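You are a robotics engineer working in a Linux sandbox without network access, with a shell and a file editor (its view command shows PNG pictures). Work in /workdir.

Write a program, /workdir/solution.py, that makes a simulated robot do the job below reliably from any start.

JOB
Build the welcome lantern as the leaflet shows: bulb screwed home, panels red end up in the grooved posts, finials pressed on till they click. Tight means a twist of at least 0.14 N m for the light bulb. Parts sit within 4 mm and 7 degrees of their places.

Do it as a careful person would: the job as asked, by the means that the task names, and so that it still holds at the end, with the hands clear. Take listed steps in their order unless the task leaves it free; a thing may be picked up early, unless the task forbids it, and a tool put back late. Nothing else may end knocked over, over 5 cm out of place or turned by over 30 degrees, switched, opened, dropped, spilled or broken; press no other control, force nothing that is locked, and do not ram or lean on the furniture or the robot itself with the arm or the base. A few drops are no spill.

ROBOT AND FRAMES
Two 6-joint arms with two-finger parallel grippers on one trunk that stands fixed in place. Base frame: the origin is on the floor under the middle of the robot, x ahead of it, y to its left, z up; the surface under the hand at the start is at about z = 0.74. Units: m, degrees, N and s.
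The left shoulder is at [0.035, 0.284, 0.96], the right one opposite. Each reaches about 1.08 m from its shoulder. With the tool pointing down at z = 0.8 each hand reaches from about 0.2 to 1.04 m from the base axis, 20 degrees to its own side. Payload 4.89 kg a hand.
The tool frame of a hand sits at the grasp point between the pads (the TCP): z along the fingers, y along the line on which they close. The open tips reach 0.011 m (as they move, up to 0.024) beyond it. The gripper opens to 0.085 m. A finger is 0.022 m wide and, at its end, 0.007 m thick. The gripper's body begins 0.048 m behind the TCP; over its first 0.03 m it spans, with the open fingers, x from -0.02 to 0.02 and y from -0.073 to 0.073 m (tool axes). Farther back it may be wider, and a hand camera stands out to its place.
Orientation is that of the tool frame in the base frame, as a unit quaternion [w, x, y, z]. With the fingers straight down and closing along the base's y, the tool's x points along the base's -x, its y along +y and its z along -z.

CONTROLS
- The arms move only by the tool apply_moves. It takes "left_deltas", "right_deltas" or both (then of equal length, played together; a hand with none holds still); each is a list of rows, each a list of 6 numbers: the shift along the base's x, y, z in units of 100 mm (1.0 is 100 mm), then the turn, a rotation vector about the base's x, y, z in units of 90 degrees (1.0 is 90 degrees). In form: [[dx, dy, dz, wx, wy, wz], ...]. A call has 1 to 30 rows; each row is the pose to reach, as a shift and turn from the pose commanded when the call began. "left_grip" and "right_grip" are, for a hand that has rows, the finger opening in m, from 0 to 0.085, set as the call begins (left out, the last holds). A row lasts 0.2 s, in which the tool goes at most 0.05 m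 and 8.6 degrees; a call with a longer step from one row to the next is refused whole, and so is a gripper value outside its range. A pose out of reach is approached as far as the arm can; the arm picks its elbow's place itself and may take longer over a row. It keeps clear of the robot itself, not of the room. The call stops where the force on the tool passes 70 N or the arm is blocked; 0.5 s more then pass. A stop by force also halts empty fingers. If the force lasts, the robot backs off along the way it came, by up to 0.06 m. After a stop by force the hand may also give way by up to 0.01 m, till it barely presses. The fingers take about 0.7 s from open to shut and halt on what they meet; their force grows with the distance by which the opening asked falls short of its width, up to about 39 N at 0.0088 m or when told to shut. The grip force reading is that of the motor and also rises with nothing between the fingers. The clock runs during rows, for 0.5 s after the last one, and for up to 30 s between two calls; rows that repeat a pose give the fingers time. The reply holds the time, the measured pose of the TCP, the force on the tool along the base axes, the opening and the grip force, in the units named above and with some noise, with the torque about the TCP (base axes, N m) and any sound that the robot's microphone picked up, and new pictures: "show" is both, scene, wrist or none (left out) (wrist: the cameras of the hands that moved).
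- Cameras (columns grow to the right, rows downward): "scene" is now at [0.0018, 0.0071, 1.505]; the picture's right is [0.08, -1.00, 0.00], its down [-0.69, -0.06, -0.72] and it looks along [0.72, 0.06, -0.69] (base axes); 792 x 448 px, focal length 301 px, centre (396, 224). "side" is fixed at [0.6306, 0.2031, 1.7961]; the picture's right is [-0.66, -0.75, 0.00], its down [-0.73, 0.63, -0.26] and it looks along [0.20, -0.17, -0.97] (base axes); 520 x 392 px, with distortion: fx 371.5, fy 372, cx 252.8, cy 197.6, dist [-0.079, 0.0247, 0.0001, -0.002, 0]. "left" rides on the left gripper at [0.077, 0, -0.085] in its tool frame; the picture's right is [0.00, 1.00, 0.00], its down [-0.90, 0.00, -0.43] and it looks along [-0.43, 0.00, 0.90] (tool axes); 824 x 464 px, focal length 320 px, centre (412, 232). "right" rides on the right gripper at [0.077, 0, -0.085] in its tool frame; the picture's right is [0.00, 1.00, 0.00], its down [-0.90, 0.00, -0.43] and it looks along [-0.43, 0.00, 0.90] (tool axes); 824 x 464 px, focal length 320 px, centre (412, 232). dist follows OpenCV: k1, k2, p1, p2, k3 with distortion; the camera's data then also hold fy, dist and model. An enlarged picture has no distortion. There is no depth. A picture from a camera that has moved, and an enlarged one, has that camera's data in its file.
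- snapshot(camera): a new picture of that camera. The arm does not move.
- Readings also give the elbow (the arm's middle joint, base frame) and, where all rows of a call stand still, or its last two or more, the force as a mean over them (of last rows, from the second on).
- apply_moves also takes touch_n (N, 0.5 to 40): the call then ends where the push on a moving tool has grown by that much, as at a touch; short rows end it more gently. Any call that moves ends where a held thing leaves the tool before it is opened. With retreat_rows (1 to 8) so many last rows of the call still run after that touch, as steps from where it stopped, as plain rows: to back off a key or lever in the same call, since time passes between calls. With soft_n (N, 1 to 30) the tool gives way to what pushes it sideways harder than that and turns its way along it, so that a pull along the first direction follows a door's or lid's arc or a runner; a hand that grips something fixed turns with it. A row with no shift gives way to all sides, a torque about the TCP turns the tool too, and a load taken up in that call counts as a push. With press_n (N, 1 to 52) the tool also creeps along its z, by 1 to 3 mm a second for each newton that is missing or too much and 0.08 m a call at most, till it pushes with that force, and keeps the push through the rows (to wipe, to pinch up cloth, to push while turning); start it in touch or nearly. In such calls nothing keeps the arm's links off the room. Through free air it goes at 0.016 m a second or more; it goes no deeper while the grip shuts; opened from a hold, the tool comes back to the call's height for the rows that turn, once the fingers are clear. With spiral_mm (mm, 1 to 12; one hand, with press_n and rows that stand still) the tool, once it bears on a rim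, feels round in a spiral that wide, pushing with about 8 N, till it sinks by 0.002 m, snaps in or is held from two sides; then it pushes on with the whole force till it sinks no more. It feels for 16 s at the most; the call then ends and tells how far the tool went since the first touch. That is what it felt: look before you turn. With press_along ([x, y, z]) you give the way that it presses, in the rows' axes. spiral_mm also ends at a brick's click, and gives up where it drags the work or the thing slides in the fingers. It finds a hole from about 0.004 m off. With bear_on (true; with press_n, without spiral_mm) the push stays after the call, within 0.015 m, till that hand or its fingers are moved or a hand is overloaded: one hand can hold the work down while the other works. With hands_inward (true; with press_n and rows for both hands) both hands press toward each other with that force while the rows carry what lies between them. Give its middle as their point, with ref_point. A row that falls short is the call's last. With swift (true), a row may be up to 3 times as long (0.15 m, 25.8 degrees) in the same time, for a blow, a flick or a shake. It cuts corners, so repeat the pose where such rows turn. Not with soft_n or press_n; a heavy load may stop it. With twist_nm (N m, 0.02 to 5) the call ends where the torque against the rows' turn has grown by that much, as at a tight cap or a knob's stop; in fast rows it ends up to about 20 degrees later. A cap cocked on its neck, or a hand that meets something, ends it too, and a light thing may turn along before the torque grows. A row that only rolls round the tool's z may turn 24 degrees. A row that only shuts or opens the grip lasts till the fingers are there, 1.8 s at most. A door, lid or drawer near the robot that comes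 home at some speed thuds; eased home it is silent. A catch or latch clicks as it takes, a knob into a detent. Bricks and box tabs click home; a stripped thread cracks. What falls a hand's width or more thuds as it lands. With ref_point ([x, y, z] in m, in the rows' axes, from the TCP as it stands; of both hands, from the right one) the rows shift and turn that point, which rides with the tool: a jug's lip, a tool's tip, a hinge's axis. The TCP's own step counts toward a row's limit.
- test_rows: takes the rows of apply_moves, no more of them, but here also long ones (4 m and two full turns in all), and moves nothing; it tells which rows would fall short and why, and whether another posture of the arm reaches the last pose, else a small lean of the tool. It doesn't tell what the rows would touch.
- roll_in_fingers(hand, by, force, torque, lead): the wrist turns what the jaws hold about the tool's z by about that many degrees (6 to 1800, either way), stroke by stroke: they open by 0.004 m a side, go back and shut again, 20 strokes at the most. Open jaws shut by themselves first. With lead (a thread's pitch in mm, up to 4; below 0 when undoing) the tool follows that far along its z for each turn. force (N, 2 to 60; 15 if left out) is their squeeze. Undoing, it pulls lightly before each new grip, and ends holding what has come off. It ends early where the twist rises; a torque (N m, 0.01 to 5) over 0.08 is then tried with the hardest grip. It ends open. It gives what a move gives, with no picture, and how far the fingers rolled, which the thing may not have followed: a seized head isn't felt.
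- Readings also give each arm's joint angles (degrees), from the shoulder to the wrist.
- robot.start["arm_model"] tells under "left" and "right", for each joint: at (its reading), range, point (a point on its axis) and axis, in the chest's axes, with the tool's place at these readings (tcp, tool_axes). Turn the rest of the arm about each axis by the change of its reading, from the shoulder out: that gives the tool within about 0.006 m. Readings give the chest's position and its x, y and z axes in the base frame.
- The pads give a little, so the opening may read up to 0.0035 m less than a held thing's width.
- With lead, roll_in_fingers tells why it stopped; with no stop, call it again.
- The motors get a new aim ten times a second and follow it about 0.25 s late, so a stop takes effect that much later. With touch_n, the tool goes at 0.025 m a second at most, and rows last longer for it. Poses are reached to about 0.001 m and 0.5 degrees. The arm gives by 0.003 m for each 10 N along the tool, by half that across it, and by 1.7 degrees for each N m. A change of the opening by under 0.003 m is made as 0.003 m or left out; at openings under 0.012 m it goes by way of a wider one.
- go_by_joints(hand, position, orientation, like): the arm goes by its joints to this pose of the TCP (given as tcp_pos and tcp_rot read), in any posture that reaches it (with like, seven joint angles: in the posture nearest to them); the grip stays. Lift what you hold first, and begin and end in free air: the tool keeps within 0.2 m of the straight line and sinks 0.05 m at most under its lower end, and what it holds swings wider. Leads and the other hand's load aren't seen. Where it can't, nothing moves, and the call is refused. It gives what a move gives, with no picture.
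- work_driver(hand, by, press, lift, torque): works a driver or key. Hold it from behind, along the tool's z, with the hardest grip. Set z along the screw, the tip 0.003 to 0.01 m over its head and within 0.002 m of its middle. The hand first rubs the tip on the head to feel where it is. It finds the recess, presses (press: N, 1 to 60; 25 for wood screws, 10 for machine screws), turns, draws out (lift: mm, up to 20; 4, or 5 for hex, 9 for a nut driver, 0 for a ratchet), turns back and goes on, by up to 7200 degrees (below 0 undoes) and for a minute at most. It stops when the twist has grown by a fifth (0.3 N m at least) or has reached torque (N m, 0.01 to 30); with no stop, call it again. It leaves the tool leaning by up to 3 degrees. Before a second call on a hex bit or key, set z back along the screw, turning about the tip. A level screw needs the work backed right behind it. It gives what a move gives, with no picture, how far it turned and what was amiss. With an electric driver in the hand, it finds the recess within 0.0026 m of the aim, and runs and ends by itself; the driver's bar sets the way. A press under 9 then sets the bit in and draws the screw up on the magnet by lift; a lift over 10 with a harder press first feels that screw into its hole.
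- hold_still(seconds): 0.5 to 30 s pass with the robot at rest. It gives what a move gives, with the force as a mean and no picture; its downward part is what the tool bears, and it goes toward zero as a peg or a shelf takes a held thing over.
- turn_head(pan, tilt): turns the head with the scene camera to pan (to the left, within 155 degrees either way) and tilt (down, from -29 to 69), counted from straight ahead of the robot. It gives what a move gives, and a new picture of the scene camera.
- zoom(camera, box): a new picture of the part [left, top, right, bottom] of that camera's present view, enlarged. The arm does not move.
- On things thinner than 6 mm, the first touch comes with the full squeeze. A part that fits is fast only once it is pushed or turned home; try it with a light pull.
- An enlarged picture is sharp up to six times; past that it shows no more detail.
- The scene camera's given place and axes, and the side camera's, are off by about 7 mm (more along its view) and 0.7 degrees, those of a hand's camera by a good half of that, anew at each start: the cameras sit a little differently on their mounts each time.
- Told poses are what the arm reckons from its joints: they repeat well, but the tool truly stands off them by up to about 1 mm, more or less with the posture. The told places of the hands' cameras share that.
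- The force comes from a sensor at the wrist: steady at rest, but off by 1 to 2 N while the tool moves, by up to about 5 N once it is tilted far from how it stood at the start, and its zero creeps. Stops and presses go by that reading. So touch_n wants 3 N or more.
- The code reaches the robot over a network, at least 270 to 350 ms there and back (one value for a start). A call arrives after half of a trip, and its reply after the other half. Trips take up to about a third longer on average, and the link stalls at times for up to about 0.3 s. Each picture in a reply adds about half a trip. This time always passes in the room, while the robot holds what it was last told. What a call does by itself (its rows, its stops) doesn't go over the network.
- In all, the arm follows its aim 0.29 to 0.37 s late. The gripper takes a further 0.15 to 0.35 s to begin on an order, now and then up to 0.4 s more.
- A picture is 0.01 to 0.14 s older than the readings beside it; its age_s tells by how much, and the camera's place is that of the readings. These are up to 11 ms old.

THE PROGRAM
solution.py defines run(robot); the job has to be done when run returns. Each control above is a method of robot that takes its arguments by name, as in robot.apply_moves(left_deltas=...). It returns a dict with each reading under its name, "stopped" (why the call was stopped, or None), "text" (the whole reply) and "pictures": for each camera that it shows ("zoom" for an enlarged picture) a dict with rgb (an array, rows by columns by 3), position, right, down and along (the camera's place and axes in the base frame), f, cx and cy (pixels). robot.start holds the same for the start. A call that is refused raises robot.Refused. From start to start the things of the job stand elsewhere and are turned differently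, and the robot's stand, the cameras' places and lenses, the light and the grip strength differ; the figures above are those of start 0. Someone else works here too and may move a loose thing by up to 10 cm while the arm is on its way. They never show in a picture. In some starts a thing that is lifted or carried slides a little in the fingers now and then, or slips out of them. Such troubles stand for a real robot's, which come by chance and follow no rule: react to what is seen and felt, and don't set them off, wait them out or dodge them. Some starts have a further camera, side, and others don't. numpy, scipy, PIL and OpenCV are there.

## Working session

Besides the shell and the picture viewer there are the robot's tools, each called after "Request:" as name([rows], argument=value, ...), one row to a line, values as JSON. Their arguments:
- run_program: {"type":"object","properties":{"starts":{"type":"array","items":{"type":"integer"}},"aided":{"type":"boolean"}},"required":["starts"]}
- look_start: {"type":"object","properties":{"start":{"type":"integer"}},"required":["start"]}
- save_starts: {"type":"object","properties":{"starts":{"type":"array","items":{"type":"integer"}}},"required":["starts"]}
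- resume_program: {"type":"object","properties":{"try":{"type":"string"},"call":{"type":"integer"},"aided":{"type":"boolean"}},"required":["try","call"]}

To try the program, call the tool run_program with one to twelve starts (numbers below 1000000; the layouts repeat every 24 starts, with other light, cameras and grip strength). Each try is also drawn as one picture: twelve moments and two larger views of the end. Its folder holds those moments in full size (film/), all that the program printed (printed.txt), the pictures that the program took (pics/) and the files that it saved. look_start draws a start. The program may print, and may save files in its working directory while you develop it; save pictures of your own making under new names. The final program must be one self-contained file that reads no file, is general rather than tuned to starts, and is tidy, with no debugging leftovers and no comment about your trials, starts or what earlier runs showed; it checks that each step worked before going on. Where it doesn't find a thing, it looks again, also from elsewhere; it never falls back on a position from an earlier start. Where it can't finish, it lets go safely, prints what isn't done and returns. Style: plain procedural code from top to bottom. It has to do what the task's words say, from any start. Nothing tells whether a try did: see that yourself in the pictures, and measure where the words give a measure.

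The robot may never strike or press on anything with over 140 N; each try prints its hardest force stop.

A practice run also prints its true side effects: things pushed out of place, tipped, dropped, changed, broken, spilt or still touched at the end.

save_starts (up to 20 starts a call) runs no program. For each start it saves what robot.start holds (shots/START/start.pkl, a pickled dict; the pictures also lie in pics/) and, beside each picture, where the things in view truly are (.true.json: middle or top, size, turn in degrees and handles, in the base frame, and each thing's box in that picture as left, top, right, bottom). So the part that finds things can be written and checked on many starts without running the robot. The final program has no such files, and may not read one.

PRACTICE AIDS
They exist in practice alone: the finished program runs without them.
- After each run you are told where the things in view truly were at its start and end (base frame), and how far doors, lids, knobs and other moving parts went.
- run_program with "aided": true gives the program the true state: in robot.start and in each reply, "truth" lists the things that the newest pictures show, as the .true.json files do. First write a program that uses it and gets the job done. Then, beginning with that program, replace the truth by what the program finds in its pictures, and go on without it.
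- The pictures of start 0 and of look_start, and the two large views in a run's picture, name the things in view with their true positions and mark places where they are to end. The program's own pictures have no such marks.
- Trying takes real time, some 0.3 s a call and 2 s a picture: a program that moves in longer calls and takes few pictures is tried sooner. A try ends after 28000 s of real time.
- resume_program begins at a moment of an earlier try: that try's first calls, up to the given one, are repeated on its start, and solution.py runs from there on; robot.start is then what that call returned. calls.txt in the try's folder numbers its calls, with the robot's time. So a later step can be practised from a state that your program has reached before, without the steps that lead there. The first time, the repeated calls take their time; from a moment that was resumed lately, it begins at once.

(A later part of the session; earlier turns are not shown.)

View /tmp/ends.png

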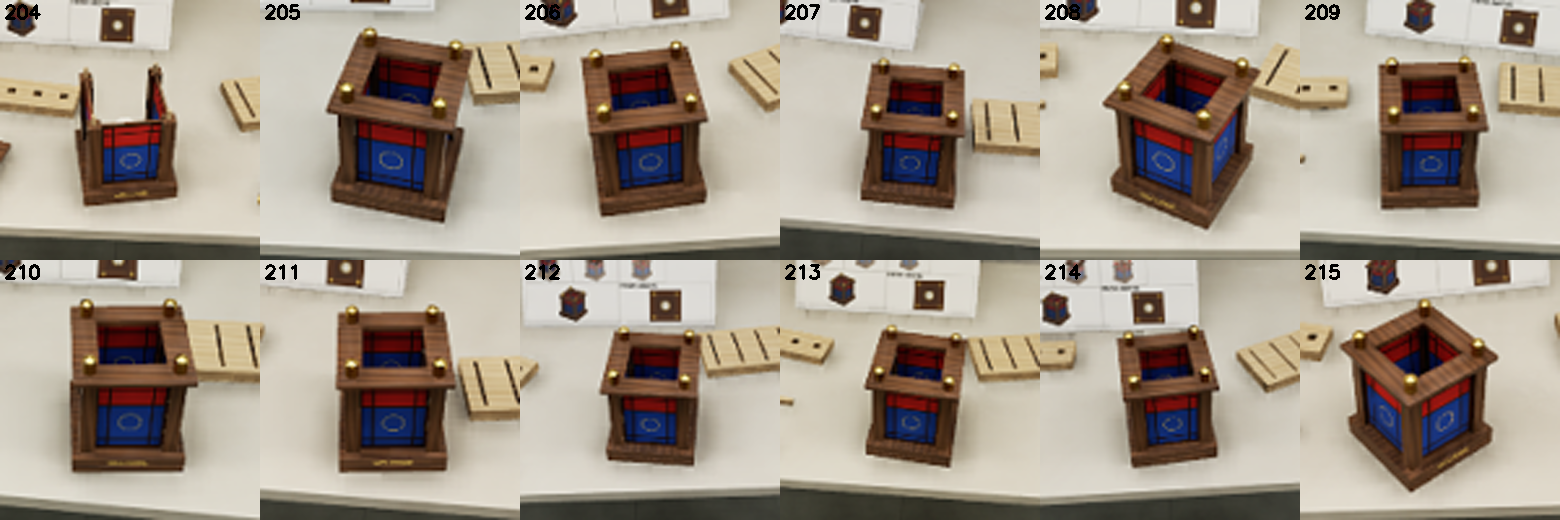

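View /tmp/m.png

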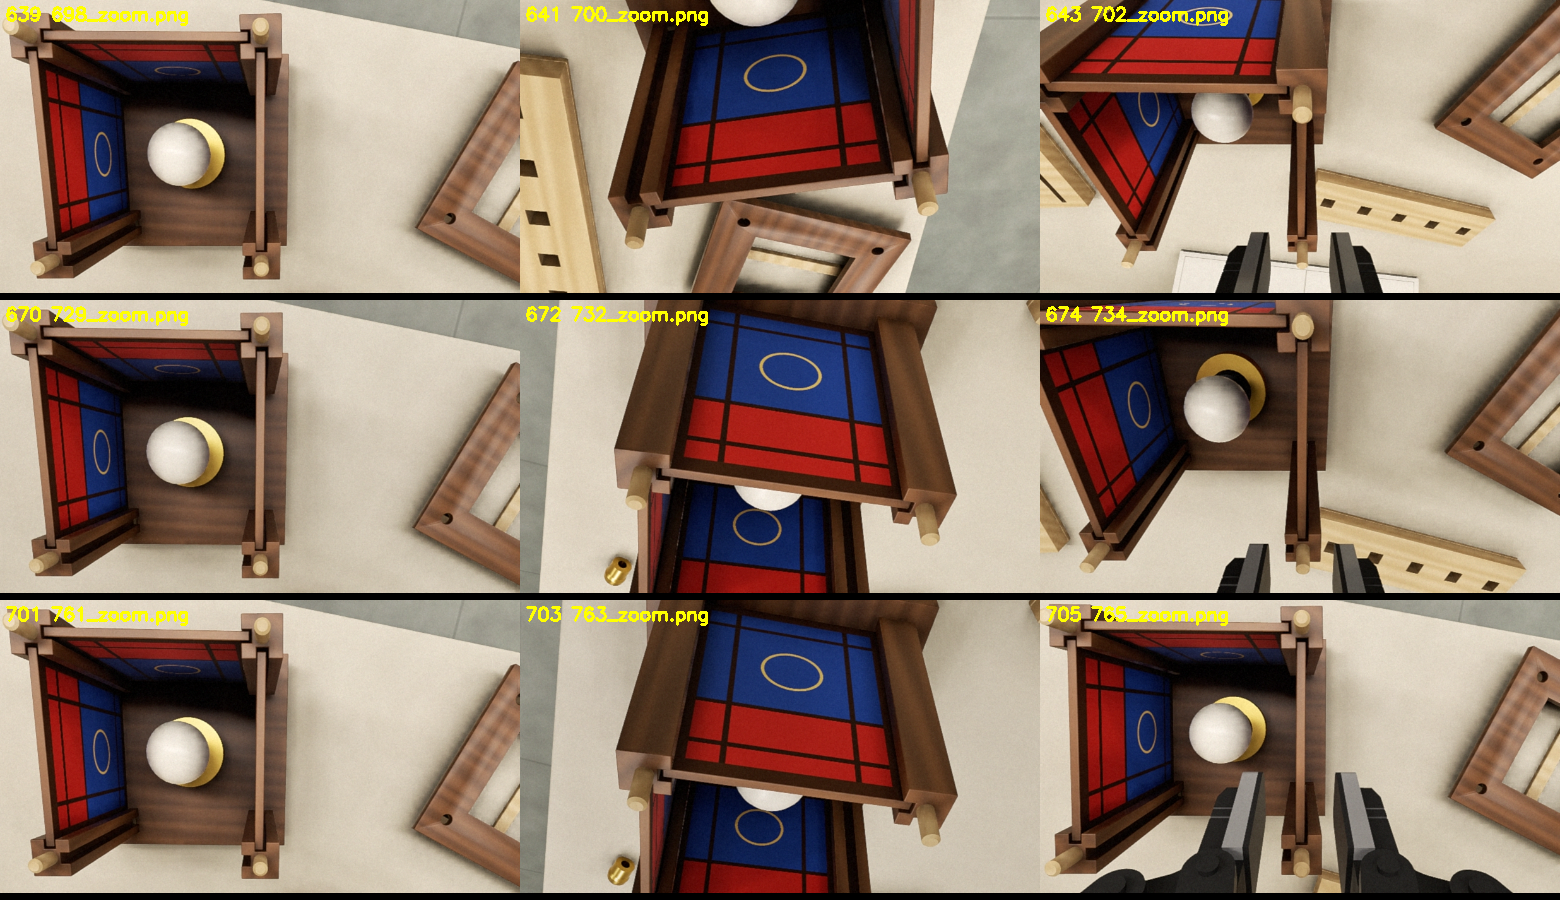

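```bash
cd /workdir && sed -n '/^def vacant/,/^def find_table/p' dev/p4_finding.py; sed -n '/^def locate/,$p' dev/p4_finding.py
```

```text
def vacant(kind, T):
    return all(np.linalg.norm(middle(name, U) - middle(kind, T)) > 0.015
               for name, U in things.items() if kind_of(name) == kind)


def unsteadiness(kind, poses):
    """How far poses are from ones in which a thing could rest: it sinks into others, or lacks support on one side."""
    def gaps(points):
        return np.minimum(distance_to_things(points), distance_to_table(points))

    core = np.vstack([points for _, weight, points in MARKS[kind] if weight > 0]) / 1000
    skin = placed(poses, extent(kind, UPRIGHT))
    outward = (skin - placed(poses, middle(kind, UPRIGHT)[None])) @ circle(1, 0, n=6).T
    lacking = (gaps(skin)[..., None] + np.maximum(-outward, 0)).min(1).max(1)
    return 0.6 * rise(-gaps(placed(poses, core[::len(core) // 12])), 0.001, 0.006).mean(1) + 0.2 * rise(lacking, 0.004, 0.04)


def stray_poses(kind, views, merit):
    """Poses that explain the colours well, at any height and slant, with their merits."""
    size = np.median(BULK[kind][0][1])
    for colour, marks in {colour: points / 1000 for colour, weight, points in MARKS[kind] if weight > 0}.items():
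        spots = hot_spots(kind, colour, views, np.arange(0.01, 0.2, 0.012), 3)
        for spot, rest in itertools.product(spots, [RESTING[kind][0], UPRIGHT, None]):
            poses = np.tile(UPRIGHT, (900, 1, 1))
            poses[:, :3, :3] = Rotation.random(900, chance).as_matrix() if rest is None else (
                Rotation.from_euler("z", chance.uniform(0, 2 * np.pi, (900, 1))).as_matrix() @ rest[:3, :3])
            poses = at(spot - placed(poses, marks)[np.arange(900), chance.integers(len(marks), size=900)], poses)
            tilt = 12 * (rest is None)
            T, value = improve(kind, merit, poses, np.array([size / 6 + 0.006] * 3 + [tilt, tilt, 12]), 16)
            yield T, value - (0.05 if rest is None else 0.025), True


def silk_poses(view):
    """Poses of the panels whose silk the view shows whole, worked out from its four corners."""
    silk = cv2.erode((view["colours"]["red"] + view["colours"]["blue"] > 0.5).astype(np.uint8), np.ones((3, 3)))
    patches = [c for c in cv2.findContours(silk, cv2.RETR_EXTERNAL, cv2.CHAIN_APPROX_NONE)[0] if cv2.contourArea(c) > 1200]
    for patch in patches:
        corners = cv2.approxPolyN(patch, 4).reshape(4, 2)
        for first in range(4) if cv2.contourArea(patch) > 0.85 * cv2.contourArea(corners) else ():
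            pixels = np.roll(corners, first, 0) + 0.5
            _, turned, place = cv2.solvePnP(SILK_CORNERS, (pixels - view["centre"]) / view["f"], np.eye(3), None,
                                            flags=cv2.SOLVEPNP_IPPE)
            T = view["pose"] @ shift(*place[:, 0]) @ turn(turned[:, 0], np.degrees(1))
            if abs(project(view, apply(T, SILK_CORNERS)) - pixels).max() < 4:
                yield T


def candidates(kind, views, anyhow):
    """Likely poses of a thing, best first, as (pose, merit, whether it rests otherwise than in a seat or on the table)."""
    colours = likeness(kind, views)

    def merit(poses):
        return colours(poses) - np.concatenate([unsteadiness(kind, poses[k:k + 90]) for k in range(0, len(poses), 90)])

    level = np.array([np.median(BULK[kind][0][1]) / 4 + 0.003] * 2 + [0, 0, 0, 8])
    found = [(T, colours(T[None])[0] + 0.05, False) for T in seats(kind) if vacant(kind, T)]
    colour, _, marks = MARKS[kind][0]
    for rank, rest in enumerate(RESTING[kind][:1] if kind == "frame" and not anyhow else RESTING[kind]):
        for spot in hot_spots(kind, colour, views, [apply(rest, marks[0] / 1000)[2]], 7 if kind == "finial" else 5):
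            T, value = improve(kind, merit, np.array([shift(*spot[:2], TABLE) @ S @ rest for S in SPINS]), level)
            found.append((T, value - 0.03 * rank, False))
    if kind == "leaflet":
        anywhere = [shift(*spot) @ RESTING[kind][0] for spot in PLAN[::4, ::6][now["table top"][::4, ::6] > 0]]
        found.append((*improve(kind, colours, np.array(anywhere), level), False))
    if anyhow:
        found += stray_poses(kind, views, merit)
    if anyhow and kind == "panel":
        found += [(T, colours(T[None])[0] + 0.2, True) for view in views for T in silk_poses(view) if vacant(kind, T)]
    return sorted(found, key=lambda f: -f[1])


def find(name, views, anyhow):
    """The likeliest pose of a thing, or None. For large things and lost ones the edges have a say beside the colours."""
    kind = kind_of(name)
    found = [f for f in candidates(kind, views, anyhow) if f[1] > (0.27 if anyhow else 0.35)]
    if not found or not anyhow and kind not in LARGE_THINGS:
        if found: log('  found', name, fmt(found[0][0]), 'merit %.2f' % found[0][1], nearest_truth(name, found[0][0], views)) #D
        return found[0][0] if found else None
    sights, tested, best = [dict(view, around=scenery()) for view in views], [], (-1, None)
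    for T, merit, askew in found:
        if any(apart(T, U)[0] < 0.006 and lean(inv(T) @ U) < 7 for U in tested):
            continue
        tested.append(T)
        spread = (0.004, 0.004, 0.004 * askew, 4 * askew, 4 * askew, 4)
        T, share = best_fit(name, lookalikes(name, T, askew), sights, UPRIGHT, spread, (X, Y), 0.008, 10)
        doubts = sum(np.linalg.norm(middle(name, T) - middle(other, U)) < 0.006
                     for other, U in doubted if kind_of(other) == kind)
        log('    cand', name, fmt(T), 'merit %.2f share %.2f' % (merit, share), doubts, nearest_truth(name, T, views)) #D
        best = max(best, (merit + share - 0.1 * doubts, T), key=lambda b: b[0])
        if len(tested) == (6 if anyhow else 1):
            break
    log('  found', name, fmt(best[1]), 'score %.2f' % best[0], nearest_truth(name, best[1], views)) #D
    return best[1]


def find_table(views):
def locate(views, names, anyhow=()):
    """Finds in the views those of the named things that are not known. Those named in anyhow may lie in any way."""
    views = sorted_views(views)
    for name in names:
        if name in things:
            continue
        kind = kind_of(name)
        T = find(name, views, name in anyhow)
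        if T is None and kind not in PLACES:
            raise Trouble(f"the {kind} is not to be seen")
        if T is None:
            continue
        if kind.endswith("rack") and not mounted:
            things[name], part = T, kind_of(name[:-4])
            poses = np.array(seats(part))
            for k, index in enumerate(np.argsort(-likeness(part, views)(poses))[:4]):
                enter(views, f"{part} {k + 1}", poses[index])
                log('  seat', part, fmt(poses[index]), nearest_truth(part, poses[index], views)) #D
        enter(views, name, T)
        if kind == "frame" and "spacer" not in things:
            poses = at((*T[:2, 3], TABLE), T) @ QUARTERS[:2]
            log('  spacer', likeness('spacer', views)(poses).round(2)) #D
            enter(views, "spacer", poses[likeness("spacer", views)(poses).argmax()])
        if kind == "leaflet":
            local = apply(inv(T), PLAN)
            now["table top"] *= (local[..., 0] < 0) | (abs(local[..., 1]) > 0.26)


def look_round(again):
    """Pictures of the whole table from both hands; when it is done again, from somewhat other places."""
    views = []
    for hand, side in SIDE.items():
        park(OTHER[hand])
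        for x, y, z, yaw, tilt, roll in LOOKOUTS:
            spot = np.array([x, y * side, z]) + again * chance.uniform((-0.05, -0.06, -0.03), (0, 0.06, 0))
            travel(hand, at(spot, pointing(yaw * side, tilt) @ turn(Z, roll * side)), 0.085)
            views.append(take_picture(hand))
            keepview(views[-1], 'survey') #D
            views[-1]['truth'] = now.get('truth') #D
        park(hand)
    return views
```

```bash
cd /workdir && grep -n "^def " dev/p3_looking.py dev/p4_finding.py | cut -c1-140; sed -n '/^def lookalikes/,/^def watch/p' dev/p3_looking.py; cat dev/p7_job.py
```

```text
dev/p3_looking.py:24:def extent(name, T):
dev/p3_looking.py:28:def middle(name, T):
dev/p3_looking.py:32:def viewpoints(hand, point, distance, slants):
dev/p3_looking.py:48:def in_sight(camera, name, T):
dev/p3_looking.py:53:def look_from_elsewhere(hand, name, T, views, slants=STEEP + SLANTED, margin=0.015):
dev/p3_looking.py:71:def calibrate(hand):
dev/p3_looking.py:111:def turn_about(T, degrees, point=None):
dev/p3_looking.py:117:def lookalikes(name, T, askew=False):
dev/p3_looking.py:130:def read_ends(name, T, views):
dev/p3_looking.py:140:def groove_marks(view, name, T):
dev/p3_looking.py:158:def read_grooves(name, T, views):
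dev/p3_looking.py:167:def examine(name, views):
dev/p3_looking.py:195:def inspect(hand, name):
dev/p3_looking.py:206:def watch(hand):
dev/p3_looking.py:223:def fit_base(view, span=0.005):
dev/p3_looking.py:229:def onto_pin(B, finial, views):
dev/p3_looking.py:238:def fit_held(hand, views):
dev/p3_looking.py:277:def measure_held(hand):
dev/p4_finding.py:5:def lattice(xs, ys, zs):
dev/p4_finding.py:9:def border(a, b, z, n=6):
dev/p4_finding.py:14:def ball(radius, z=0.0):
dev/p4_finding.py:58:def robot_mask(view):
dev/p4_finding.py:69:def against_table(view):
dev/p4_finding.py:81:def sort_colours(view):
dev/p4_finding.py:106:def cover(view, faces):
dev/p4_finding.py:114:def claim(view, mask, colours):
dev/p4_finding.py:120:def blank_out(views, name, T):
dev/p4_finding.py:127:def blank_out_room(view):
dev/p4_finding.py:134:def votes(views, colour):
dev/p4_finding.py:145:def evidence(ballots, points):
dev/p4_finding.py:151:def likeness(kind, views):
dev/p4_finding.py:158:def improve(kind, merit, poses, spread, rounds=14):
dev/p4_finding.py:173:def hot_spots(kind, colour, views, heights, count):
dev/p4_finding.py:187:def seats(kind):
dev/p4_finding.py:197:def vacant(kind, T):
dev/p4_finding.py:202:def unsteadiness(kind, poses):
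dev/p4_finding.py:214:def stray_poses(kind, views, merit):
dev/p4_finding.py:229:def silk_poses(view):
dev/p4_finding.py:244:def candidates(kind, views, anyhow):
dev/p4_finding.py:268:def find(name, views, anyhow):
dev/p4_finding.py:292:def find_table(views):
dev/p4_finding.py:309:def enter(views, name, T):
dev/p4_finding.py:314:def sorted_views(views):
dev/p4_finding.py:327:def locate(views, names, anyhow=()):
dev/p4_finding.py:355:def look_round(again):
def lookalikes(name, T, askew=False):
    """Poses that colours hardly tell from T: a panel's lean, an upturned bulb, a post's ends and, with askew, its roll."""
    kind = kind_of(name)
    if kind == "panel" and lean(T) < 9:
        return [at(T[:3, 3], turn(Z, heading(T[:3, 0])) @ turn(X, a)) for a in (0, -2.7, 2.7, -5.4, 5.4)]
    if kind == "bulb":
        return [T, shift(*T[:2, 3], TABLE) @ RESTING[kind][-1]]
    if kind != "post":
        return [T]
    ends = [UPRIGHT] if lean(T) < 10 else [UPRIGHT, shift(z=-0.065) @ turn(X, 180) @ shift(z=0.065)]
    return [T @ U @ turn(Z, a) for U in ends for a in range(0, 90, 18 if askew else 90)]


def read_ends(name, T, views):
    """The post's pose, turned end for end if its tenon and pin fit the pictures better that way."""
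    def share(U):
        cameras = [dict(view, around=dict(view["around"], **{name: U})) for view in views]
        return refine("post ends", U, cameras, UPRIGHT, [0.0005] * 3 + [0] * 3, (4, 3))[1]

    if lean(T) > 10: log('      ends', [round(share(U), 2) for U in lookalikes(name, T)]) #D
    return max(lookalikes(name, T), key=share)


def groove_marks(view, name, T):
    """For each of the post's four sides, how much darker its middle is than its flanks; nan where it is not seen."""
    marks = np.full(4, np.nan)
    view = dict(view, around=dict(view["around"], **{name: T}))
    for side in range(4):
        S = T @ turn(Z, 90 * side)
        rows = np.array([[apply(S, (0.01, y, z)) for z in np.linspace(-0.105, -0.008, 16)]
                         for y in (-0.0063, 0.0063, -0.0018, -0.0006, 0.0006, 0.0018)])
        pixels = project(view, rows)
        seen = ((pixels > 2) & (pixels < view["size"] - 2)).all((0, 2))
        seen &= ~hidden(view, rows.reshape(-1, 3)).reshape(6, -1).any(0)
        sight = unit(view["pose"][:3, 3] - rows[0, 8]) @ S[:3, :3]
        if sight[0] > max(0.2, 0.5 * abs(sight[1])) and seen.sum() > 3:
            tones = np.log(sample(view["tone"], pixels).sum(2)[:, seen])
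            marks[side] = np.median(tones[:2].min(0) - tones[2:], axis=1).max()
    return marks


def read_grooves(name, T, views):
    """The post's pose, turned so that its x and y axes point out of the grooves; and whether that is clear."""
    marks = np.array([groove_marks(view, name, T) for view in views])
    said = np.nan_to_num(np.clip((marks - 0.17) / 0.14, -1, 1)).sum(0)
    x, y = said[0] - said[2], said[1] - said[3]
    log('      grooves', marks.round(2).tolist(), round(x, 2), round(y, 2)) #D
    return T @ turn(Z, heading(np.where([x < 0, y < 0], -1, 1)) - 45), min(abs(x), abs(y)) > 0.6


def examine(name, views):
    """Measures a loose part anew from all of these views. Tells whether they leave no doubt about its pose."""
    kind, T = kind_of(name), things[name]
    guesses = [turn_about(U, a, middle(name, T)) for U in lookalikes(name, T) for a in (0, -5, 5)]
    if kind in ("finial", "bulb") and len(views) < 3:
        guesses += [turn_about(T, a, middle(name, T)) for a in range(12, 360, 12)]
        spot = shift(*middle(name, T)[:2], TABLE)
        guesses += [spot @ turn(Z, a) @ R for R in RESTING[kind] for a in range(0, 360 if round(lean(R)) % 180 else 1, 12)]
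    starts = likely_poses(name, guesses, views, (X, Y), 0.012, 5)
    T, share = max((refine(name, U, views, UPRIGHT, (0.004, 0.004, 0, 0, 0, 6), (12, 7, 4, 3, 3)) for U in starts),
                   key=lambda fit: fit[1])
    sure = len(views) > 1
    if sure:
        tried = [(T, (5, 3, 3))] + [(U, (16, 11, 7, 5, 3, 3)) for U in starts[:3]]
        U, better = max((refine(name, U, views, UPRIGHT, [0.004] * 3 + [12] * 3, radii) for U, radii in tried),
                        key=lambda fit: fit[1])
        T = U if better > share + 0.04 else T
        if kind == "post":
            T, sure = read_grooves(name, read_ends(name, T, views), views)
        share = refine(name, T, views[-1:], UPRIGHT, [0.0005] * 3 + [0] * 3, (4, 3))[1]
    note('examine ' + name, views[-1]['hand'], views[-1], [(name, T)], share) #D
    if share < (0.5 if sure else 0.25):
        doubted.append((name, things.pop(name)))
        raise Trouble(f"the {kind} is not where it was seen")
    things[name] = T
    return sure


def inspect(hand, name):
    """Looks at a loose part from above and from aside, and at a post till its grooves are clear."""
    park(OTHER[hand])
    views = []
    for _ in range(4):
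        views.append(look_from_elsewhere(hand, name, things[name], views))
        if examine(name, views):
            return views
    raise Trouble("the grooves of a post cannot be made out")


def watch(hand):


# ---------------------------------------------------------------- the steps of the job

ORDER = ("ring", "bulb", "post", "panel", "frame", "finial")
BUILDING_SPOT = np.array([0.71, 0.0])


def tool_over(point, name, width, beyond, tilts=(0,)):
    """The hand and the pose, as upright as may be, that put a point so far beyond the TCP at this place on a part."""
    best = (np.inf, None, None)
    poses = np.array([at(point, pointing(yaw, tilt)) for yaw in range(-90, 91, 15) for tilt in tilts]) @ shift(z=-beyond)
    for hand in SIDE:
        costs = awkwardness(hand, poses, width, [name]) + strain(hand, shift(z=0.04) @ poses) + lean(poses @ DOWN) / 3
        if costs.min() < best[0]:
            best = (costs.min(), hand, poses[costs.argmin()])
    if best[1] is None:
        raise Trouble(f"the {kind_of(name)} is out of reach")
    park(OTHER[best[1]])
    return best[1:]


def find_base_again(hand):
    """Measures the base after it was handled, which may have turned it."""
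    B = things["base"]
    view = look_from_elsewhere(hand, "base", B, [])
    B, share = best_fit("base", [turn_about(B, a) for a in sorted(range(-32, 33, 4), key=abs)], [view], UPRIGHT,
                        (0.01, 0.01, 0, 0, 0, 5), (X, Y), 0.012)
    note('base again', hand, view, [('base', B)], share) #D
    if share < 0.55:
        del things["base"]
        raise Trouble("the base is not where it was seen")
    place_base(B)


def bring_base_near():
    """Sets the base where both hands reach all round the lantern."""
    small = {name: things.pop(name) for name in small_loose_parts()}
    spots = free_spots("base", BUILDING_SPOT, 0.12)
    things.update(small)
    if not spots or farthest(spots[0]) > farthest(things["base"][:3, 3]) - 0.02:
        return

    def in_the_way(name):
        return name not in things or np.linalg.norm((middle(name, things[name]) - spots[0])[:2]) < 0.135

    for name in filter(in_the_way, small):
        lay_aside(name, spots[0] + lattice(*[np.linspace(-0.11, 0.11, 5)] * 2, [0]))
    if any(map(in_the_way, small)):
        raise Trouble("the spot for the base may not be clear yet")
    goals = [(at(spots[0] + 0.03 * Z, things["base"]), 0)]
    hand = take("base", lambda: goals, 0.025)
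    if hand is not None:
        set_down(hand, goals, 0.006)
        find_base_again(hand)


def farthest(point):
    return max(np.linalg.norm((point - shoulder(hand))[:2]) for hand in SIDE)


def bulb_height(hand):
    """How far the middle of the globe is above the base."""
    T = things["bulb"]
    view = look_from_elsewhere(hand, "bulb", T, [], SLANTED)
    seat = mounted.pop("bulb")
    place_base(things["base"])
    B, _ = fit_base(dict(view, around={}), 0.003)
    T, _ = best_fit("bulb", [B @ shift(z=0.062)], [dict(view, around={"base": B})], UPRIGHT,
                    (0.0003, 0.0003, 0.005, 0, 0, 0), (Z, 0 * Z), 0.008)
    note('bulb height', hand, view, [('bulb', T)], _); log('   bulb height', T[2, 3] - B[2, 3]) #D
    mounted["bulb"] = seat
    place_base(things["base"])
    return T[2, 3] - B[2, 3]


def tighten_bulb():
    """Screws the bulb in till it is tight, and looks whether it has gone down all the way."""
    hand, G = tool_over(things["bulb"][:3, 3], "bulb", 0.06, 0.004)
    travel(hand, shift(z=0.045) @ G, 0.06)
    straight(hand, shift(z=0.02) @ G)
    settle(hand, shift(z=0.02) @ G)
    stopped = straight(hand, G, 0.004, touch_n=6)
    for _ in range(5):
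        stopped = stopped or call("roll_in_fingers", hand=hand, by=600, force=15, torque=0.22, lead=2.8)["stopped"]
    log('   screwed', stopped, G[2, 3] - tool(hand)[2, 3]) #D
    straight(hand, shift(z=0.05) @ tool(hand), grip=0.06)
    find_base_again(hand)
    height = bulb_height(hand)
    mounted["bulb"] = (0, shift(z=height))
    place_base(things["base"])
    if "hold nothing" in (stopped or ""):
        del mounted["bulb"], things["bulb"]
        place_base(things["base"])
    if "torque asked for" not in (stopped or "") or height > 0.0635:
        raise Trouble("the bulb is not screwed home")


def press_finial(name):
    """Presses a finial with the shut fingertips, harder and harder, till it clicks."""
    hand, G = tool_over(things[name][:3, 3] + 0.025 * Z, name, 0, fingertip(0), (0, 7, 14, 21))
    travel(hand, shift(z=0.03) @ G, 0)
    set_grip(hand, 0)
    now["clicked"] = False
    high = lower(hand, G)
    for push in (12, 20, 28, 36, 44, 52, 52):
        if now["clicked"] or not -0.003 < high < 0.007:
            break
        play(hand, [tool(hand)] * 4, press_n=push, press_along=[0, 0, -1])
    log('   pressed', name, 'first touch', round(high, 4), 'push', push, 'now', round(tool(hand)[2, 3] - G[2, 3], 4), now['clicked']) #D
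    home = now["clicked"] or -0.003 < high < 0.007 and tool(hand)[2, 3] - G[2, 3] < 0.0008
    straight(hand, shift(z=0.03) @ G, 0.006)
    if not home:
        del mounted[name], things[name]
        place_base(things["base"])
        raise Trouble("a finial did not click")


def get_to_know_the_table():
    """Finds the large things, calibrates both hands' cameras on the base, and then finds everything."""
    views = look_round(tries["survey"] > 1)
    things.clear()
    locate(views, NAMES[:5])
    for hand in SIDE:
        calibrate(hand)
    B = things["base"]
    things.clear()
    locate(views, NAMES)
    place_base(B if apart(B, things["base"])[0] < 0.01 else things["base"])


def look_again():
    """Finds what is lost, and what may have been pushed."""
    views = look_round(True)
    for name in [name for name in LARGE_THINGS if name in things and name not in mounted]:
        things[name], share = best_fit(name, [things[name]], views, UPRIGHT, (0.003, 0.003, 0, 0, 0, 3), (X, Y), 0.006)
        log('  still there?', name, fmt(things[name]), round(share, 2)) #D
        if share < 0.62:
            del things[name]
    lost = [name for name in NAMES if name not in things and kind_of(name) in PLACES and name not in mounted]
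    for name in small_loose_parts():
        del things[name]
    if "base" not in things:
        for name in mounted:
            things.pop(name, None)
        locate(views, ["base"])
        done.discard("base")
    place_base(min((things["base"] @ Q for Q in QUARTERS), key=lambda B: apart(B, now["base was"])[1]))
    locate(views, NAMES, lost)


def next_step(last):
    """The next thing to do, as (title, function, arguments); None when all is done."""
    if "survey" not in done:
        return "survey", get_to_know_the_table, ()
    search = "search", look_again, ()
    if "base" not in things or last == "trouble" or last != "search" and any(name not in things for name in NAMES):
        return search
    if "base" not in done and not mounted and farthest(things["base"][:3, 3]) > 0.79 and tries["base"] < 8:
        return "base", bring_base_near, ()
    for kind in ORDER:
        now["turn"] = kind
        names = [name for name in NAMES if kind_of(name) == kind]
        for name in names:
            if name in mounted and f"{name} fast" not in done and kind in ("bulb", "finial"):
                return (f"{name} fast", tighten_bulb, ()) if kind == "bulb" else (f"{name} fast", press_finial, (name,))
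        loose = [name for name in names if name in things and name not in mounted]
        if loose:
            name = min(loose, key=lambda name: (not seat_of(name), tries[name] // 4))
            return name, mount, (name,)
        if any(name not in things for name in names):
            return search
    return None


def feel_along(hand, goal):
    """A gentle straight move that goes as far as it can."""
    with contextlib.suppress(Trouble):
        straight(hand, goal, 0.006, touch_n=5 if hand in held else 10)


def come_clear():
    """Puts back what a hand holds, or else lowers it onto what is under it, and draws both hands away."""
    for hand in SIDE:
        if hand not in held and opening(hand) < 0.08 and tool(hand)[2, 3] < TABLE + 0.35:
            feel_along(hand, shift(z=0.01) @ tool(hand) @ STANDOFF)
    for hand, (name, _) in list(held.items()):
        with contextlib.suppress(Trouble):
            park(OTHER[hand])
            put_back(hand)
        if hand in held:
            feel_along(hand, shift(z=-0.25) @ tool(hand))
        if hand in held:
            with contextlib.suppress(Trouble):
                let_go(hand)
            del things[name]
    for hand in SIDE:
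        try:
            park(hand)
        except Trouble:
            feel_along(hand, shift(z=0.02) @ tool(hand) @ STANDOFF)


def run(robot):
    """Takes the steps in the leaflet's order. After a trouble it comes clear, looks round anew and tries again."""
    now.update(robot.start, robot=robot, table=shift(0.45, 0, TABLE))
    if RESUME: load_state(robot, RESUME) #D
    title = None
    while (step := next_step(title)) and tries[step[0]] < (30 if step[0] == "search" else 12):
        title, action, arguments = step
        tries[title] += 1
        log('=====', title, now['t']) #D
        try:
            action(*arguments)
            done.add(title)
        except (Trouble, LookupError, ValueError) as trouble:
            if not isinstance(trouble, Trouble): log(__import__("traceback").format_exc()) #D
            print(f"{title}: {trouble}")
            log('TROUBLE', title, trouble); call('zoom', camera='scene', box=[236, 90, 556, 290]) #D
            come_clear()
            title = "trouble"
    come_clear()
    call('zoom', camera='scene', box=[296, 140, 496, 280]) #D
    undone = [name for name in NAMES if kind_of(name) in ORDER
              and (name not in mounted or kind_of(name) in ("bulb", "finial") and f"{name} fast" not in done)]
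    print("Not done: " + ", ".join(undone) if undone else "The lantern is built.")
```

```bash
cd /workdir && sed -n '18,200p' dev/p4_finding.py; sed -n '/^def find_table/,/^def locate/p' dev/p4_finding.py; cat dev/t17.py
```

```text
# What marks each kind: colours that are (weight above zero) or are not to be seen at points of its own frame, in mm.
MARKS = {
    "leaflet": [("paper", 1, lattice([0], np.linspace(-200, 200, 11), [10, 60, 120])),
                ("paper", -0.5, lattice([0], np.linspace(-200, 200, 11), [-10])),
                ("paper", -0.5, lattice([0], [-222, 222], [10, 60, 120])),
                ("dark", 1, np.vstack([lattice([0], [-124, -82, 82, 124], [28, 56]), lattice([0], [145, 165], [132, 205])])),
                ("dark", -1, np.vstack([lattice([0], [-150, -56, 0, 56, 150], [20, 60]),
                                        lattice([0], [-103, 103], [100, 150])]))],
    "base": [("wood", 0.5, border(68, 68, -2)), ("wood", 0.5, border(32, 32, -2, 3)), ("wood", -0.5, border(88, 88, -8))],
    "frame": [("wood", 0.5, border(69, 69, -2)), ("wood", 0.5, border(48, 48, -2)),
              ("wood", -0.3, border(85, 85, -4)), ("wood", -0.3, border(28, 28, -4, 3))],
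    "spacer": [("pine", 1, lattice(np.linspace(-30, 30, 7), [-3, 3], [5]))],
    "post rack": [("pine", 0.7, border(28, 118, 20, 8)), ("wood", 0.4, lattice([0], np.arange(-100, 101, 10), [70, 130])),
                  ("pine", -0.5, border(46, 136, 12, 8))],
    "panel rack": [("silk", 0.6, lattice([-35, 0, 35], [-75, -25, 25, 75], [115, 50])), ("pine", 0.6, border(54, 94, 22, 8)),
                   ("pine", -0.5, border(71, 111, 10, 8))],
    "post": [("wood", 0.8, lattice([-6, 6], [-6, 6], np.linspace(-124, -6, 8))),
             ("pine", 0.3, np.vstack([lattice([-4, 4], [-4, 4], [-139]), lattice([0], [0], [7, 12])])),
             ("wood", -0.3, lattice([-18, 18], [-18, 18], np.linspace(-120, -10, 5)))],
    "panel": [("red", 0.5, lattice([-38, -15, 15, 38], [0], [-12, -32, -44])),
              ("blue", 0.5, lattice([-38, -15, 15, 38], [0], [-56, -80, -102]))],
    "ring": [("brass", 1, np.vstack([circle(21, z, n=12) for z in (3, 11)])),
             ("brass", -0.4, circle(37, 7)), ("brass", -0.2, circle(4, 9, n=4))],
    "bulb": [("white", 1, np.vstack([ball(13), circle(5, -22, n=4)])), ("white", -0.7, ball(34))],
    "finial": [("brass", 1, np.vstack([circle(4, z, n=4) for z in (4, 12, 19)])), ("brass", -0.7, ball(25, 12))],
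}
# The colours that each kind shows somewhere.
OWN_COLOURS = {"base": "wood", "frame": "wood", "post": "wood pine", "panel": "wood red blue silk", "ring": "brass pine",
               "finial": "brass pine", "bulb": "white", "post rack": "wood pine", "panel rack": "wood pine",
               "spacer": "wood pine", "leaflet": "wood pine brass white red blue silk"}
SILK_CORNERS = oblong(41.7, 56.85, 0, 0, -64.15)[:, [0, 2, 1]] / 1000
PLAN = np.stack(np.meshgrid(np.arange(0.46, 1.25, 0.004), np.arange(-0.8, 0.8, 0.004), [TABLE], indexing="ij"), -1)[:, :, 0]
# Places of the left tool from which its camera sees the table: x, y, z, yaw, tilt, roll. The right ones mirror them.
LOOKOUTS = [(0.7, 0.42, 1.15, 0, 0, 0), (0.92, 0.26, 1.09, -10, 22, 140), (0.72, 0.1, 1.15, 0, 0, 0)]
LARGE_THINGS = ["base", "frame", "panel rack", "post rack"]
NAMES = ["leaflet", *LARGE_THINGS, "ring"] + [
    f"{kind} {k}" for kind in ("panel", "post", "finial") for k in (1, 2, 3, 4)] + ["bulb"]
chance = np.random.default_rng(1)


def robot_mask(view):
    """One where the view is not blocked by the robot itself."""
    mask = np.ones(view["rgb"].shape[:2], np.float32)
    depths = apply(inv(view["pose"]), view["robot"][:, :3])
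    for pixel, depth, radius in zip(project(view, view["robot"][:, :3]), depths, view["robot"][:, 3]):
        if depth[2] > radius + 0.02:
            size = view["f"] * (radius + 0.003) * np.linalg.norm(depth) / depth[2] ** 2
            cv2.circle(mask, tuple(int(v) for v in pixel), int(size), 0, -1)
    return mask


def against_table(view):
    """Log ratios of the picture's red, green and blue to the table's. Where the table burns out, glare takes its tint."""
    logs = np.log((view["tone"] ** 2 + 8) / 263)
    pixels = project(view, PLAN[38:135:2, 60:340:2])
    bare = sample(logs, pixels)[sample(view["free"], pixels, cv2.BORDER_CONSTANT) > 0.99]
    lit, sound = np.percentile(bare[:, 1], 35), bare[bare.max(1) < -0.03]
    tint = np.median(sound[sound[:, 1] >= min(lit, np.percentile(sound[:, 1], 85))], 0)
    table = tint - tint[1] + np.median(bare[bare[:, 1] >= lit, 1])
    ratios = logs - table
    return ratios + rise(logs, -0.04, -0.015) * rise(table, -0.09, -0.06) * (ratios.max(2, keepdims=True) - ratios)


def sort_colours(view):
    """Adds maps of the parts' colours to a view. They are judged against the colour of the table."""
    view["free"] = robot_mask(view)
    view["claimed"] = {}
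    view["glare"] = rise(view["tone"][..., 1:].max(2) ** 2, 242, 250).astype(np.float16)
    r, g, b = against_table(view).transpose(2, 0, 1)
    redness, yellowness = r - g, g - b
    red, blue = rise(redness, 0.5, 0.8), rise(-yellowness, 0.15, 0.35)
    plain = rise(g, -0.35, -0.2) * rise(yellowness, -0.05, -0.02) * rise(-yellowness, -0.1, -0.06) * view["free"]
    sums = cv2.blur(cv2.blur(np.dstack([g * plain, yellowness * plain, plain]), (51, 51)), (51, 51))
    smooth = cv2.GaussianBlur(yellowness, (0, 0), 1.5)
    brighter, whiter = g - sums[..., 0] / (sums[..., 2] + 0.01), sums[..., 1] / (sums[..., 2] + 0.01) - smooth
    view["colours"] = {
        "table": rise(g, -0.4, -0.25) * rise(-abs(redness), -0.06, -0.04) * rise(-abs(yellowness), -0.06, -0.04),
        "wood": rise(redness, 0.08, 0.14) * rise(-g, 0.2, 0.35) * rise(1.6 * redness - yellowness, -0.05, 0.03) * (1 - red),
        "pine": rise(yellowness, 0.07, 0.13) * rise(g, -0.7, -0.45) * rise(yellowness - redness, -0.02, 0.04),
        "brass": rise(yellowness - 1.4 * np.maximum(redness, 0), 0.04, 0.16),
        "paper": rise(-smooth, 0.012, 0.04) * rise(g, -0.2, -0.05),
        "white": rise(whiter, 0.01, 0.03) * rise(brighter, -0.12, 0.02),
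        "dark": rise(-g, 0.4, 0.7), "red": red, "blue": blue, "silk": np.maximum(np.maximum(red, blue), rise(-g, 1.3, 1.8)),
    }
    view["colours"] = {colour: (image * view["free"]).astype(np.float16) for colour, image in view["colours"].items()}
    return view


def cover(view, faces):
    """A mask of where these faces lie in the view."""
    mask = np.zeros(view["free"].shape, np.uint8)
    for face in np.clip(project(view, faces), -5000, 5000).round().astype(np.int32):
        cv2.fillConvexPoly(mask, face, 1)
    return mask


def claim(view, mask, colours):
    """Notes that a part of the view shows something known, which accounts for these colours."""
    view["free"] = view["free"] * (1 - mask)
    view["claimed"].update({colour: mask | view["claimed"].get(colour, 0) for colour in colours.split()})


def blank_out(views, name, T):
    kind = kind_of(name)
    for view in views:
        mask = cover(view, apply(T, (BARE_BASE if kind == "base" else SHAPES[kind])["faces"]))
        claim(view, cv2.dilate(mask, np.ones((5, 5), np.uint8)), OWN_COLOURS[kind])


def blank_out_room(view):
    """Sets aside what the view shows beyond the table's edges."""
    spots = onto_level(view, np.indices(view["free"].shape)[::-1].transpose(1, 2, 0), TABLE)
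    on_table = sample(now["table top"], (spots - PLAN[0, 0])[..., 1::-1] / 0.004 + 0.5, cv2.BORDER_CONSTANT) > 0.5
    claim(view, (~on_table).astype(np.uint8), "wood pine brass white")


def votes(views, colour):
    """For each view, where it shows the colour unaccounted for, and where it has a say. Glare hides the light colours."""
    ballots = []
    for view in views:
        image = view["colours"][colour].astype(np.float32)
        before = rise(image, 0.75, 1) * (1 - view["free"]) * (1 - view["claimed"].get(colour, 0))
        dazzled = view["glare"] * (1 - image) * (colour in ("paper", "white", "brass"))
        ballots.append((view, np.dstack([image * view["free"] + before, (1 - dazzled) * view["free"] + before])))
    return ballots


def evidence(ballots, points):
    """How clearly the views show a colour at these points."""
    total = sum(sample(image, project(view, points), cv2.BORDER_CONSTANT) for view, image in ballots)
    return (total[..., 0] + 0.15) / (total[..., 1] + 0.6)


def likeness(kind, views):
    """A function that tells, for poses, how well a thing of this kind there would explain the colours."""
    ballots = {colour: votes(views, colour) for colour in {mark[0] for mark in MARKS[kind]}}
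    return lambda poses: sum(weight * evidence(ballots[colour], placed(poses, points / 1000)).mean(1)
                             for colour, weight, points in MARKS[kind])


def improve(kind, merit, poses, spread, rounds=14):
    """A random search that starts from the best of these poses; spread gives its first steps (shift, turn)."""
    centre = np.array(BULK[kind][0][0])
    for k in range(rounds):
        parents = poses[np.argsort(-merit(poses))[:max(3, 30 - 3 * k)]]
        poses = np.repeat(parents, 240 // len(parents), 0)
        steps = chance.normal(size=(len(poses), 6)) * spread * 0.82 ** k
        centres = placed(poses, centre[None])[:, 0] + steps[:, :3]
        poses[:, :3, :3] = Rotation.from_rotvec(steps[:, 3:], degrees=True).as_matrix() @ poses[:, :3, :3]
        poses[:, :3, 3] = centres - poses[:, :3, :3] @ centre
        poses = np.concatenate([parents, poses])
    merits = merit(poses)
    return poses[merits.argmax()], merits.max()


def hot_spots(kind, colour, views, heights, count):
    """The points over the table, at one of these heights, where a colour of this kind is densest."""
    size = np.median(BULK[kind][0][1])
    ballots = votes(views, colour)
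    density = [(evidence(ballots, PLAN + h * Z) - 0.25) * now["table top"] for h in heights]
    density = np.array([cv2.GaussianBlur(np.maximum(d, 0), (0, 0), size * 150) for d in density])
    spots = []
    for _ in range(count):
        level, row, column = np.unravel_index(density.argmax(), density.shape)
        spots.append(PLAN[row, column] + heights[level] * Z)
        density[:, np.linalg.norm(PLAN - PLAN[row, column], axis=2) < size + 0.03] = 0
    return spots


def seats(kind):
    """The poses in which the racks and the lantern may hold a part."""
    poses = [things["base"] @ T for _, T in free_places(kind)] if kind in PLACES and now.get("turn") == kind else []
    if kind == "post":
        poses += [things["post rack"] @ shift(0, y, 0.152) for y in (-0.1, -0.05, 0, 0.05, 0.1)]
    if kind == "panel":
        poses += [things["panel rack"] @ shift(0, y, 0.133) for y in (-0.075, -0.025, 0.025, 0.075)]
    return poses


def vacant(kind, T):
    return all(np.linalg.norm(middle(name, U) - middle(kind, T)) > 0.015
               for name, U in things.items() if kind_of(name) == kind)

def find_table(views):
    """Finds the table's front edge as a straight step in brightness, and the table's top behind it by its colour."""
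    strip, steps = PLAN[:65, 75:325], 0
    for view in views:
        pixels = project(view, strip)
        tone, seen = np.log(sample(view["tone"], pixels).sum(2)), sample(view["free"], pixels, cv2.BORDER_CONSTANT) > 0.99
        steps = steps + np.minimum(abs(tone[2:] - tone[:-2]), 0.12) * (seen[2:] & seen[:-2])
    front = strip[1 + cv2.GaussianBlur(steps, (0, 0), 12, sigmaY=1).argmax(0), np.arange(strip.shape[1])]
    x, slope = least_squares(lambda v: v[0] + v[1] * front[:, 1] - front[:, 0], [np.median(front[:, 0]), 0],
                             loss="cauchy", f_scale=0.004).x
    now["table"] = shift(x, 0, TABLE) @ turn(Z, -np.degrees(np.arctan(slope)))
    top = ((evidence(votes(views, "table"), PLAN) > 0.4) & (inland(PLAN) > 0)).astype(np.uint8)
    labels, stats = cv2.connectedComponentsWithStats(cv2.morphologyEx(top, cv2.MORPH_OPEN, np.ones((3, 3))))[1:3]
    hull = cv2.convexHull(np.argwhere(labels == 1 + stats[1:, cv2.CC_STAT_AREA].argmax())[:, ::-1].astype(np.int32))
    now["table top"] = cv2.erode(cv2.fillConvexPoly(np.zeros(top.shape, np.float32), hull, 1), np.ones((1, 13)))


def enter(views, name, T):
    things[name] = T
    blank_out(views, name, T)


def sorted_views(views):
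    """Copies of the views with their colours sorted, and with all that is known blanked out."""
    views = [sort_colours(dict(view, pose=view["told"] @ mount_error[view["hand"]])) for view in views]
    if "leaflet" not in things:
        find_table(views)
    else:
        for view in views:
            blank_out_room(view)
    for name, T in things.items():
        blank_out(views, name, T)
    return views


def locate(views, names, anyhow=()):
exec(open('/workdir/dev/lost.py').read())
V=os.environ.get('V')
for a in sys.argv[1:]:
    run,*only=a.split(':')
    for g,state,files in cases(run):
        if only and str(g) not in only: continue
        vs,tr=setup(state,files); t0=time.time()
        lost=[n for n in NAMES if n not in things]
        name=lost[-1]; kind=kind_of(name); ts=unmatched(kind,tr); L=[]
        def log(*a): L.append(' '.join(map(str,a)))
        T=find(name,sorted_views(vs),True)
        t=min(ts,key=lambda t:np.linalg.norm(middle(kind,T)-t['centre'])) if ts and T is not None else None
        bad=t is None or np.linalg.norm(middle(kind,T)-t['centre'])>(.004 if kind!='bulb' else .017) or kind!='bulb' and min(abs(lean(T)-t['tilt']),abs(180-lean(T)-t['tilt'])+99*(kind in('post','finial')))>(6 if kind!='finial' else 15)
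        print('BAD' if bad else 'ok ',run,g,L[-1] if L else None,'%.0fs'%(time.time()-t0),flush=True)
        if bad or V: print('     truth',[(np.round(t['centre'],3).tolist(),int(t['yaw']),t['tilt']) for t in ts]); print('\n'.join(L[:-1]))
```

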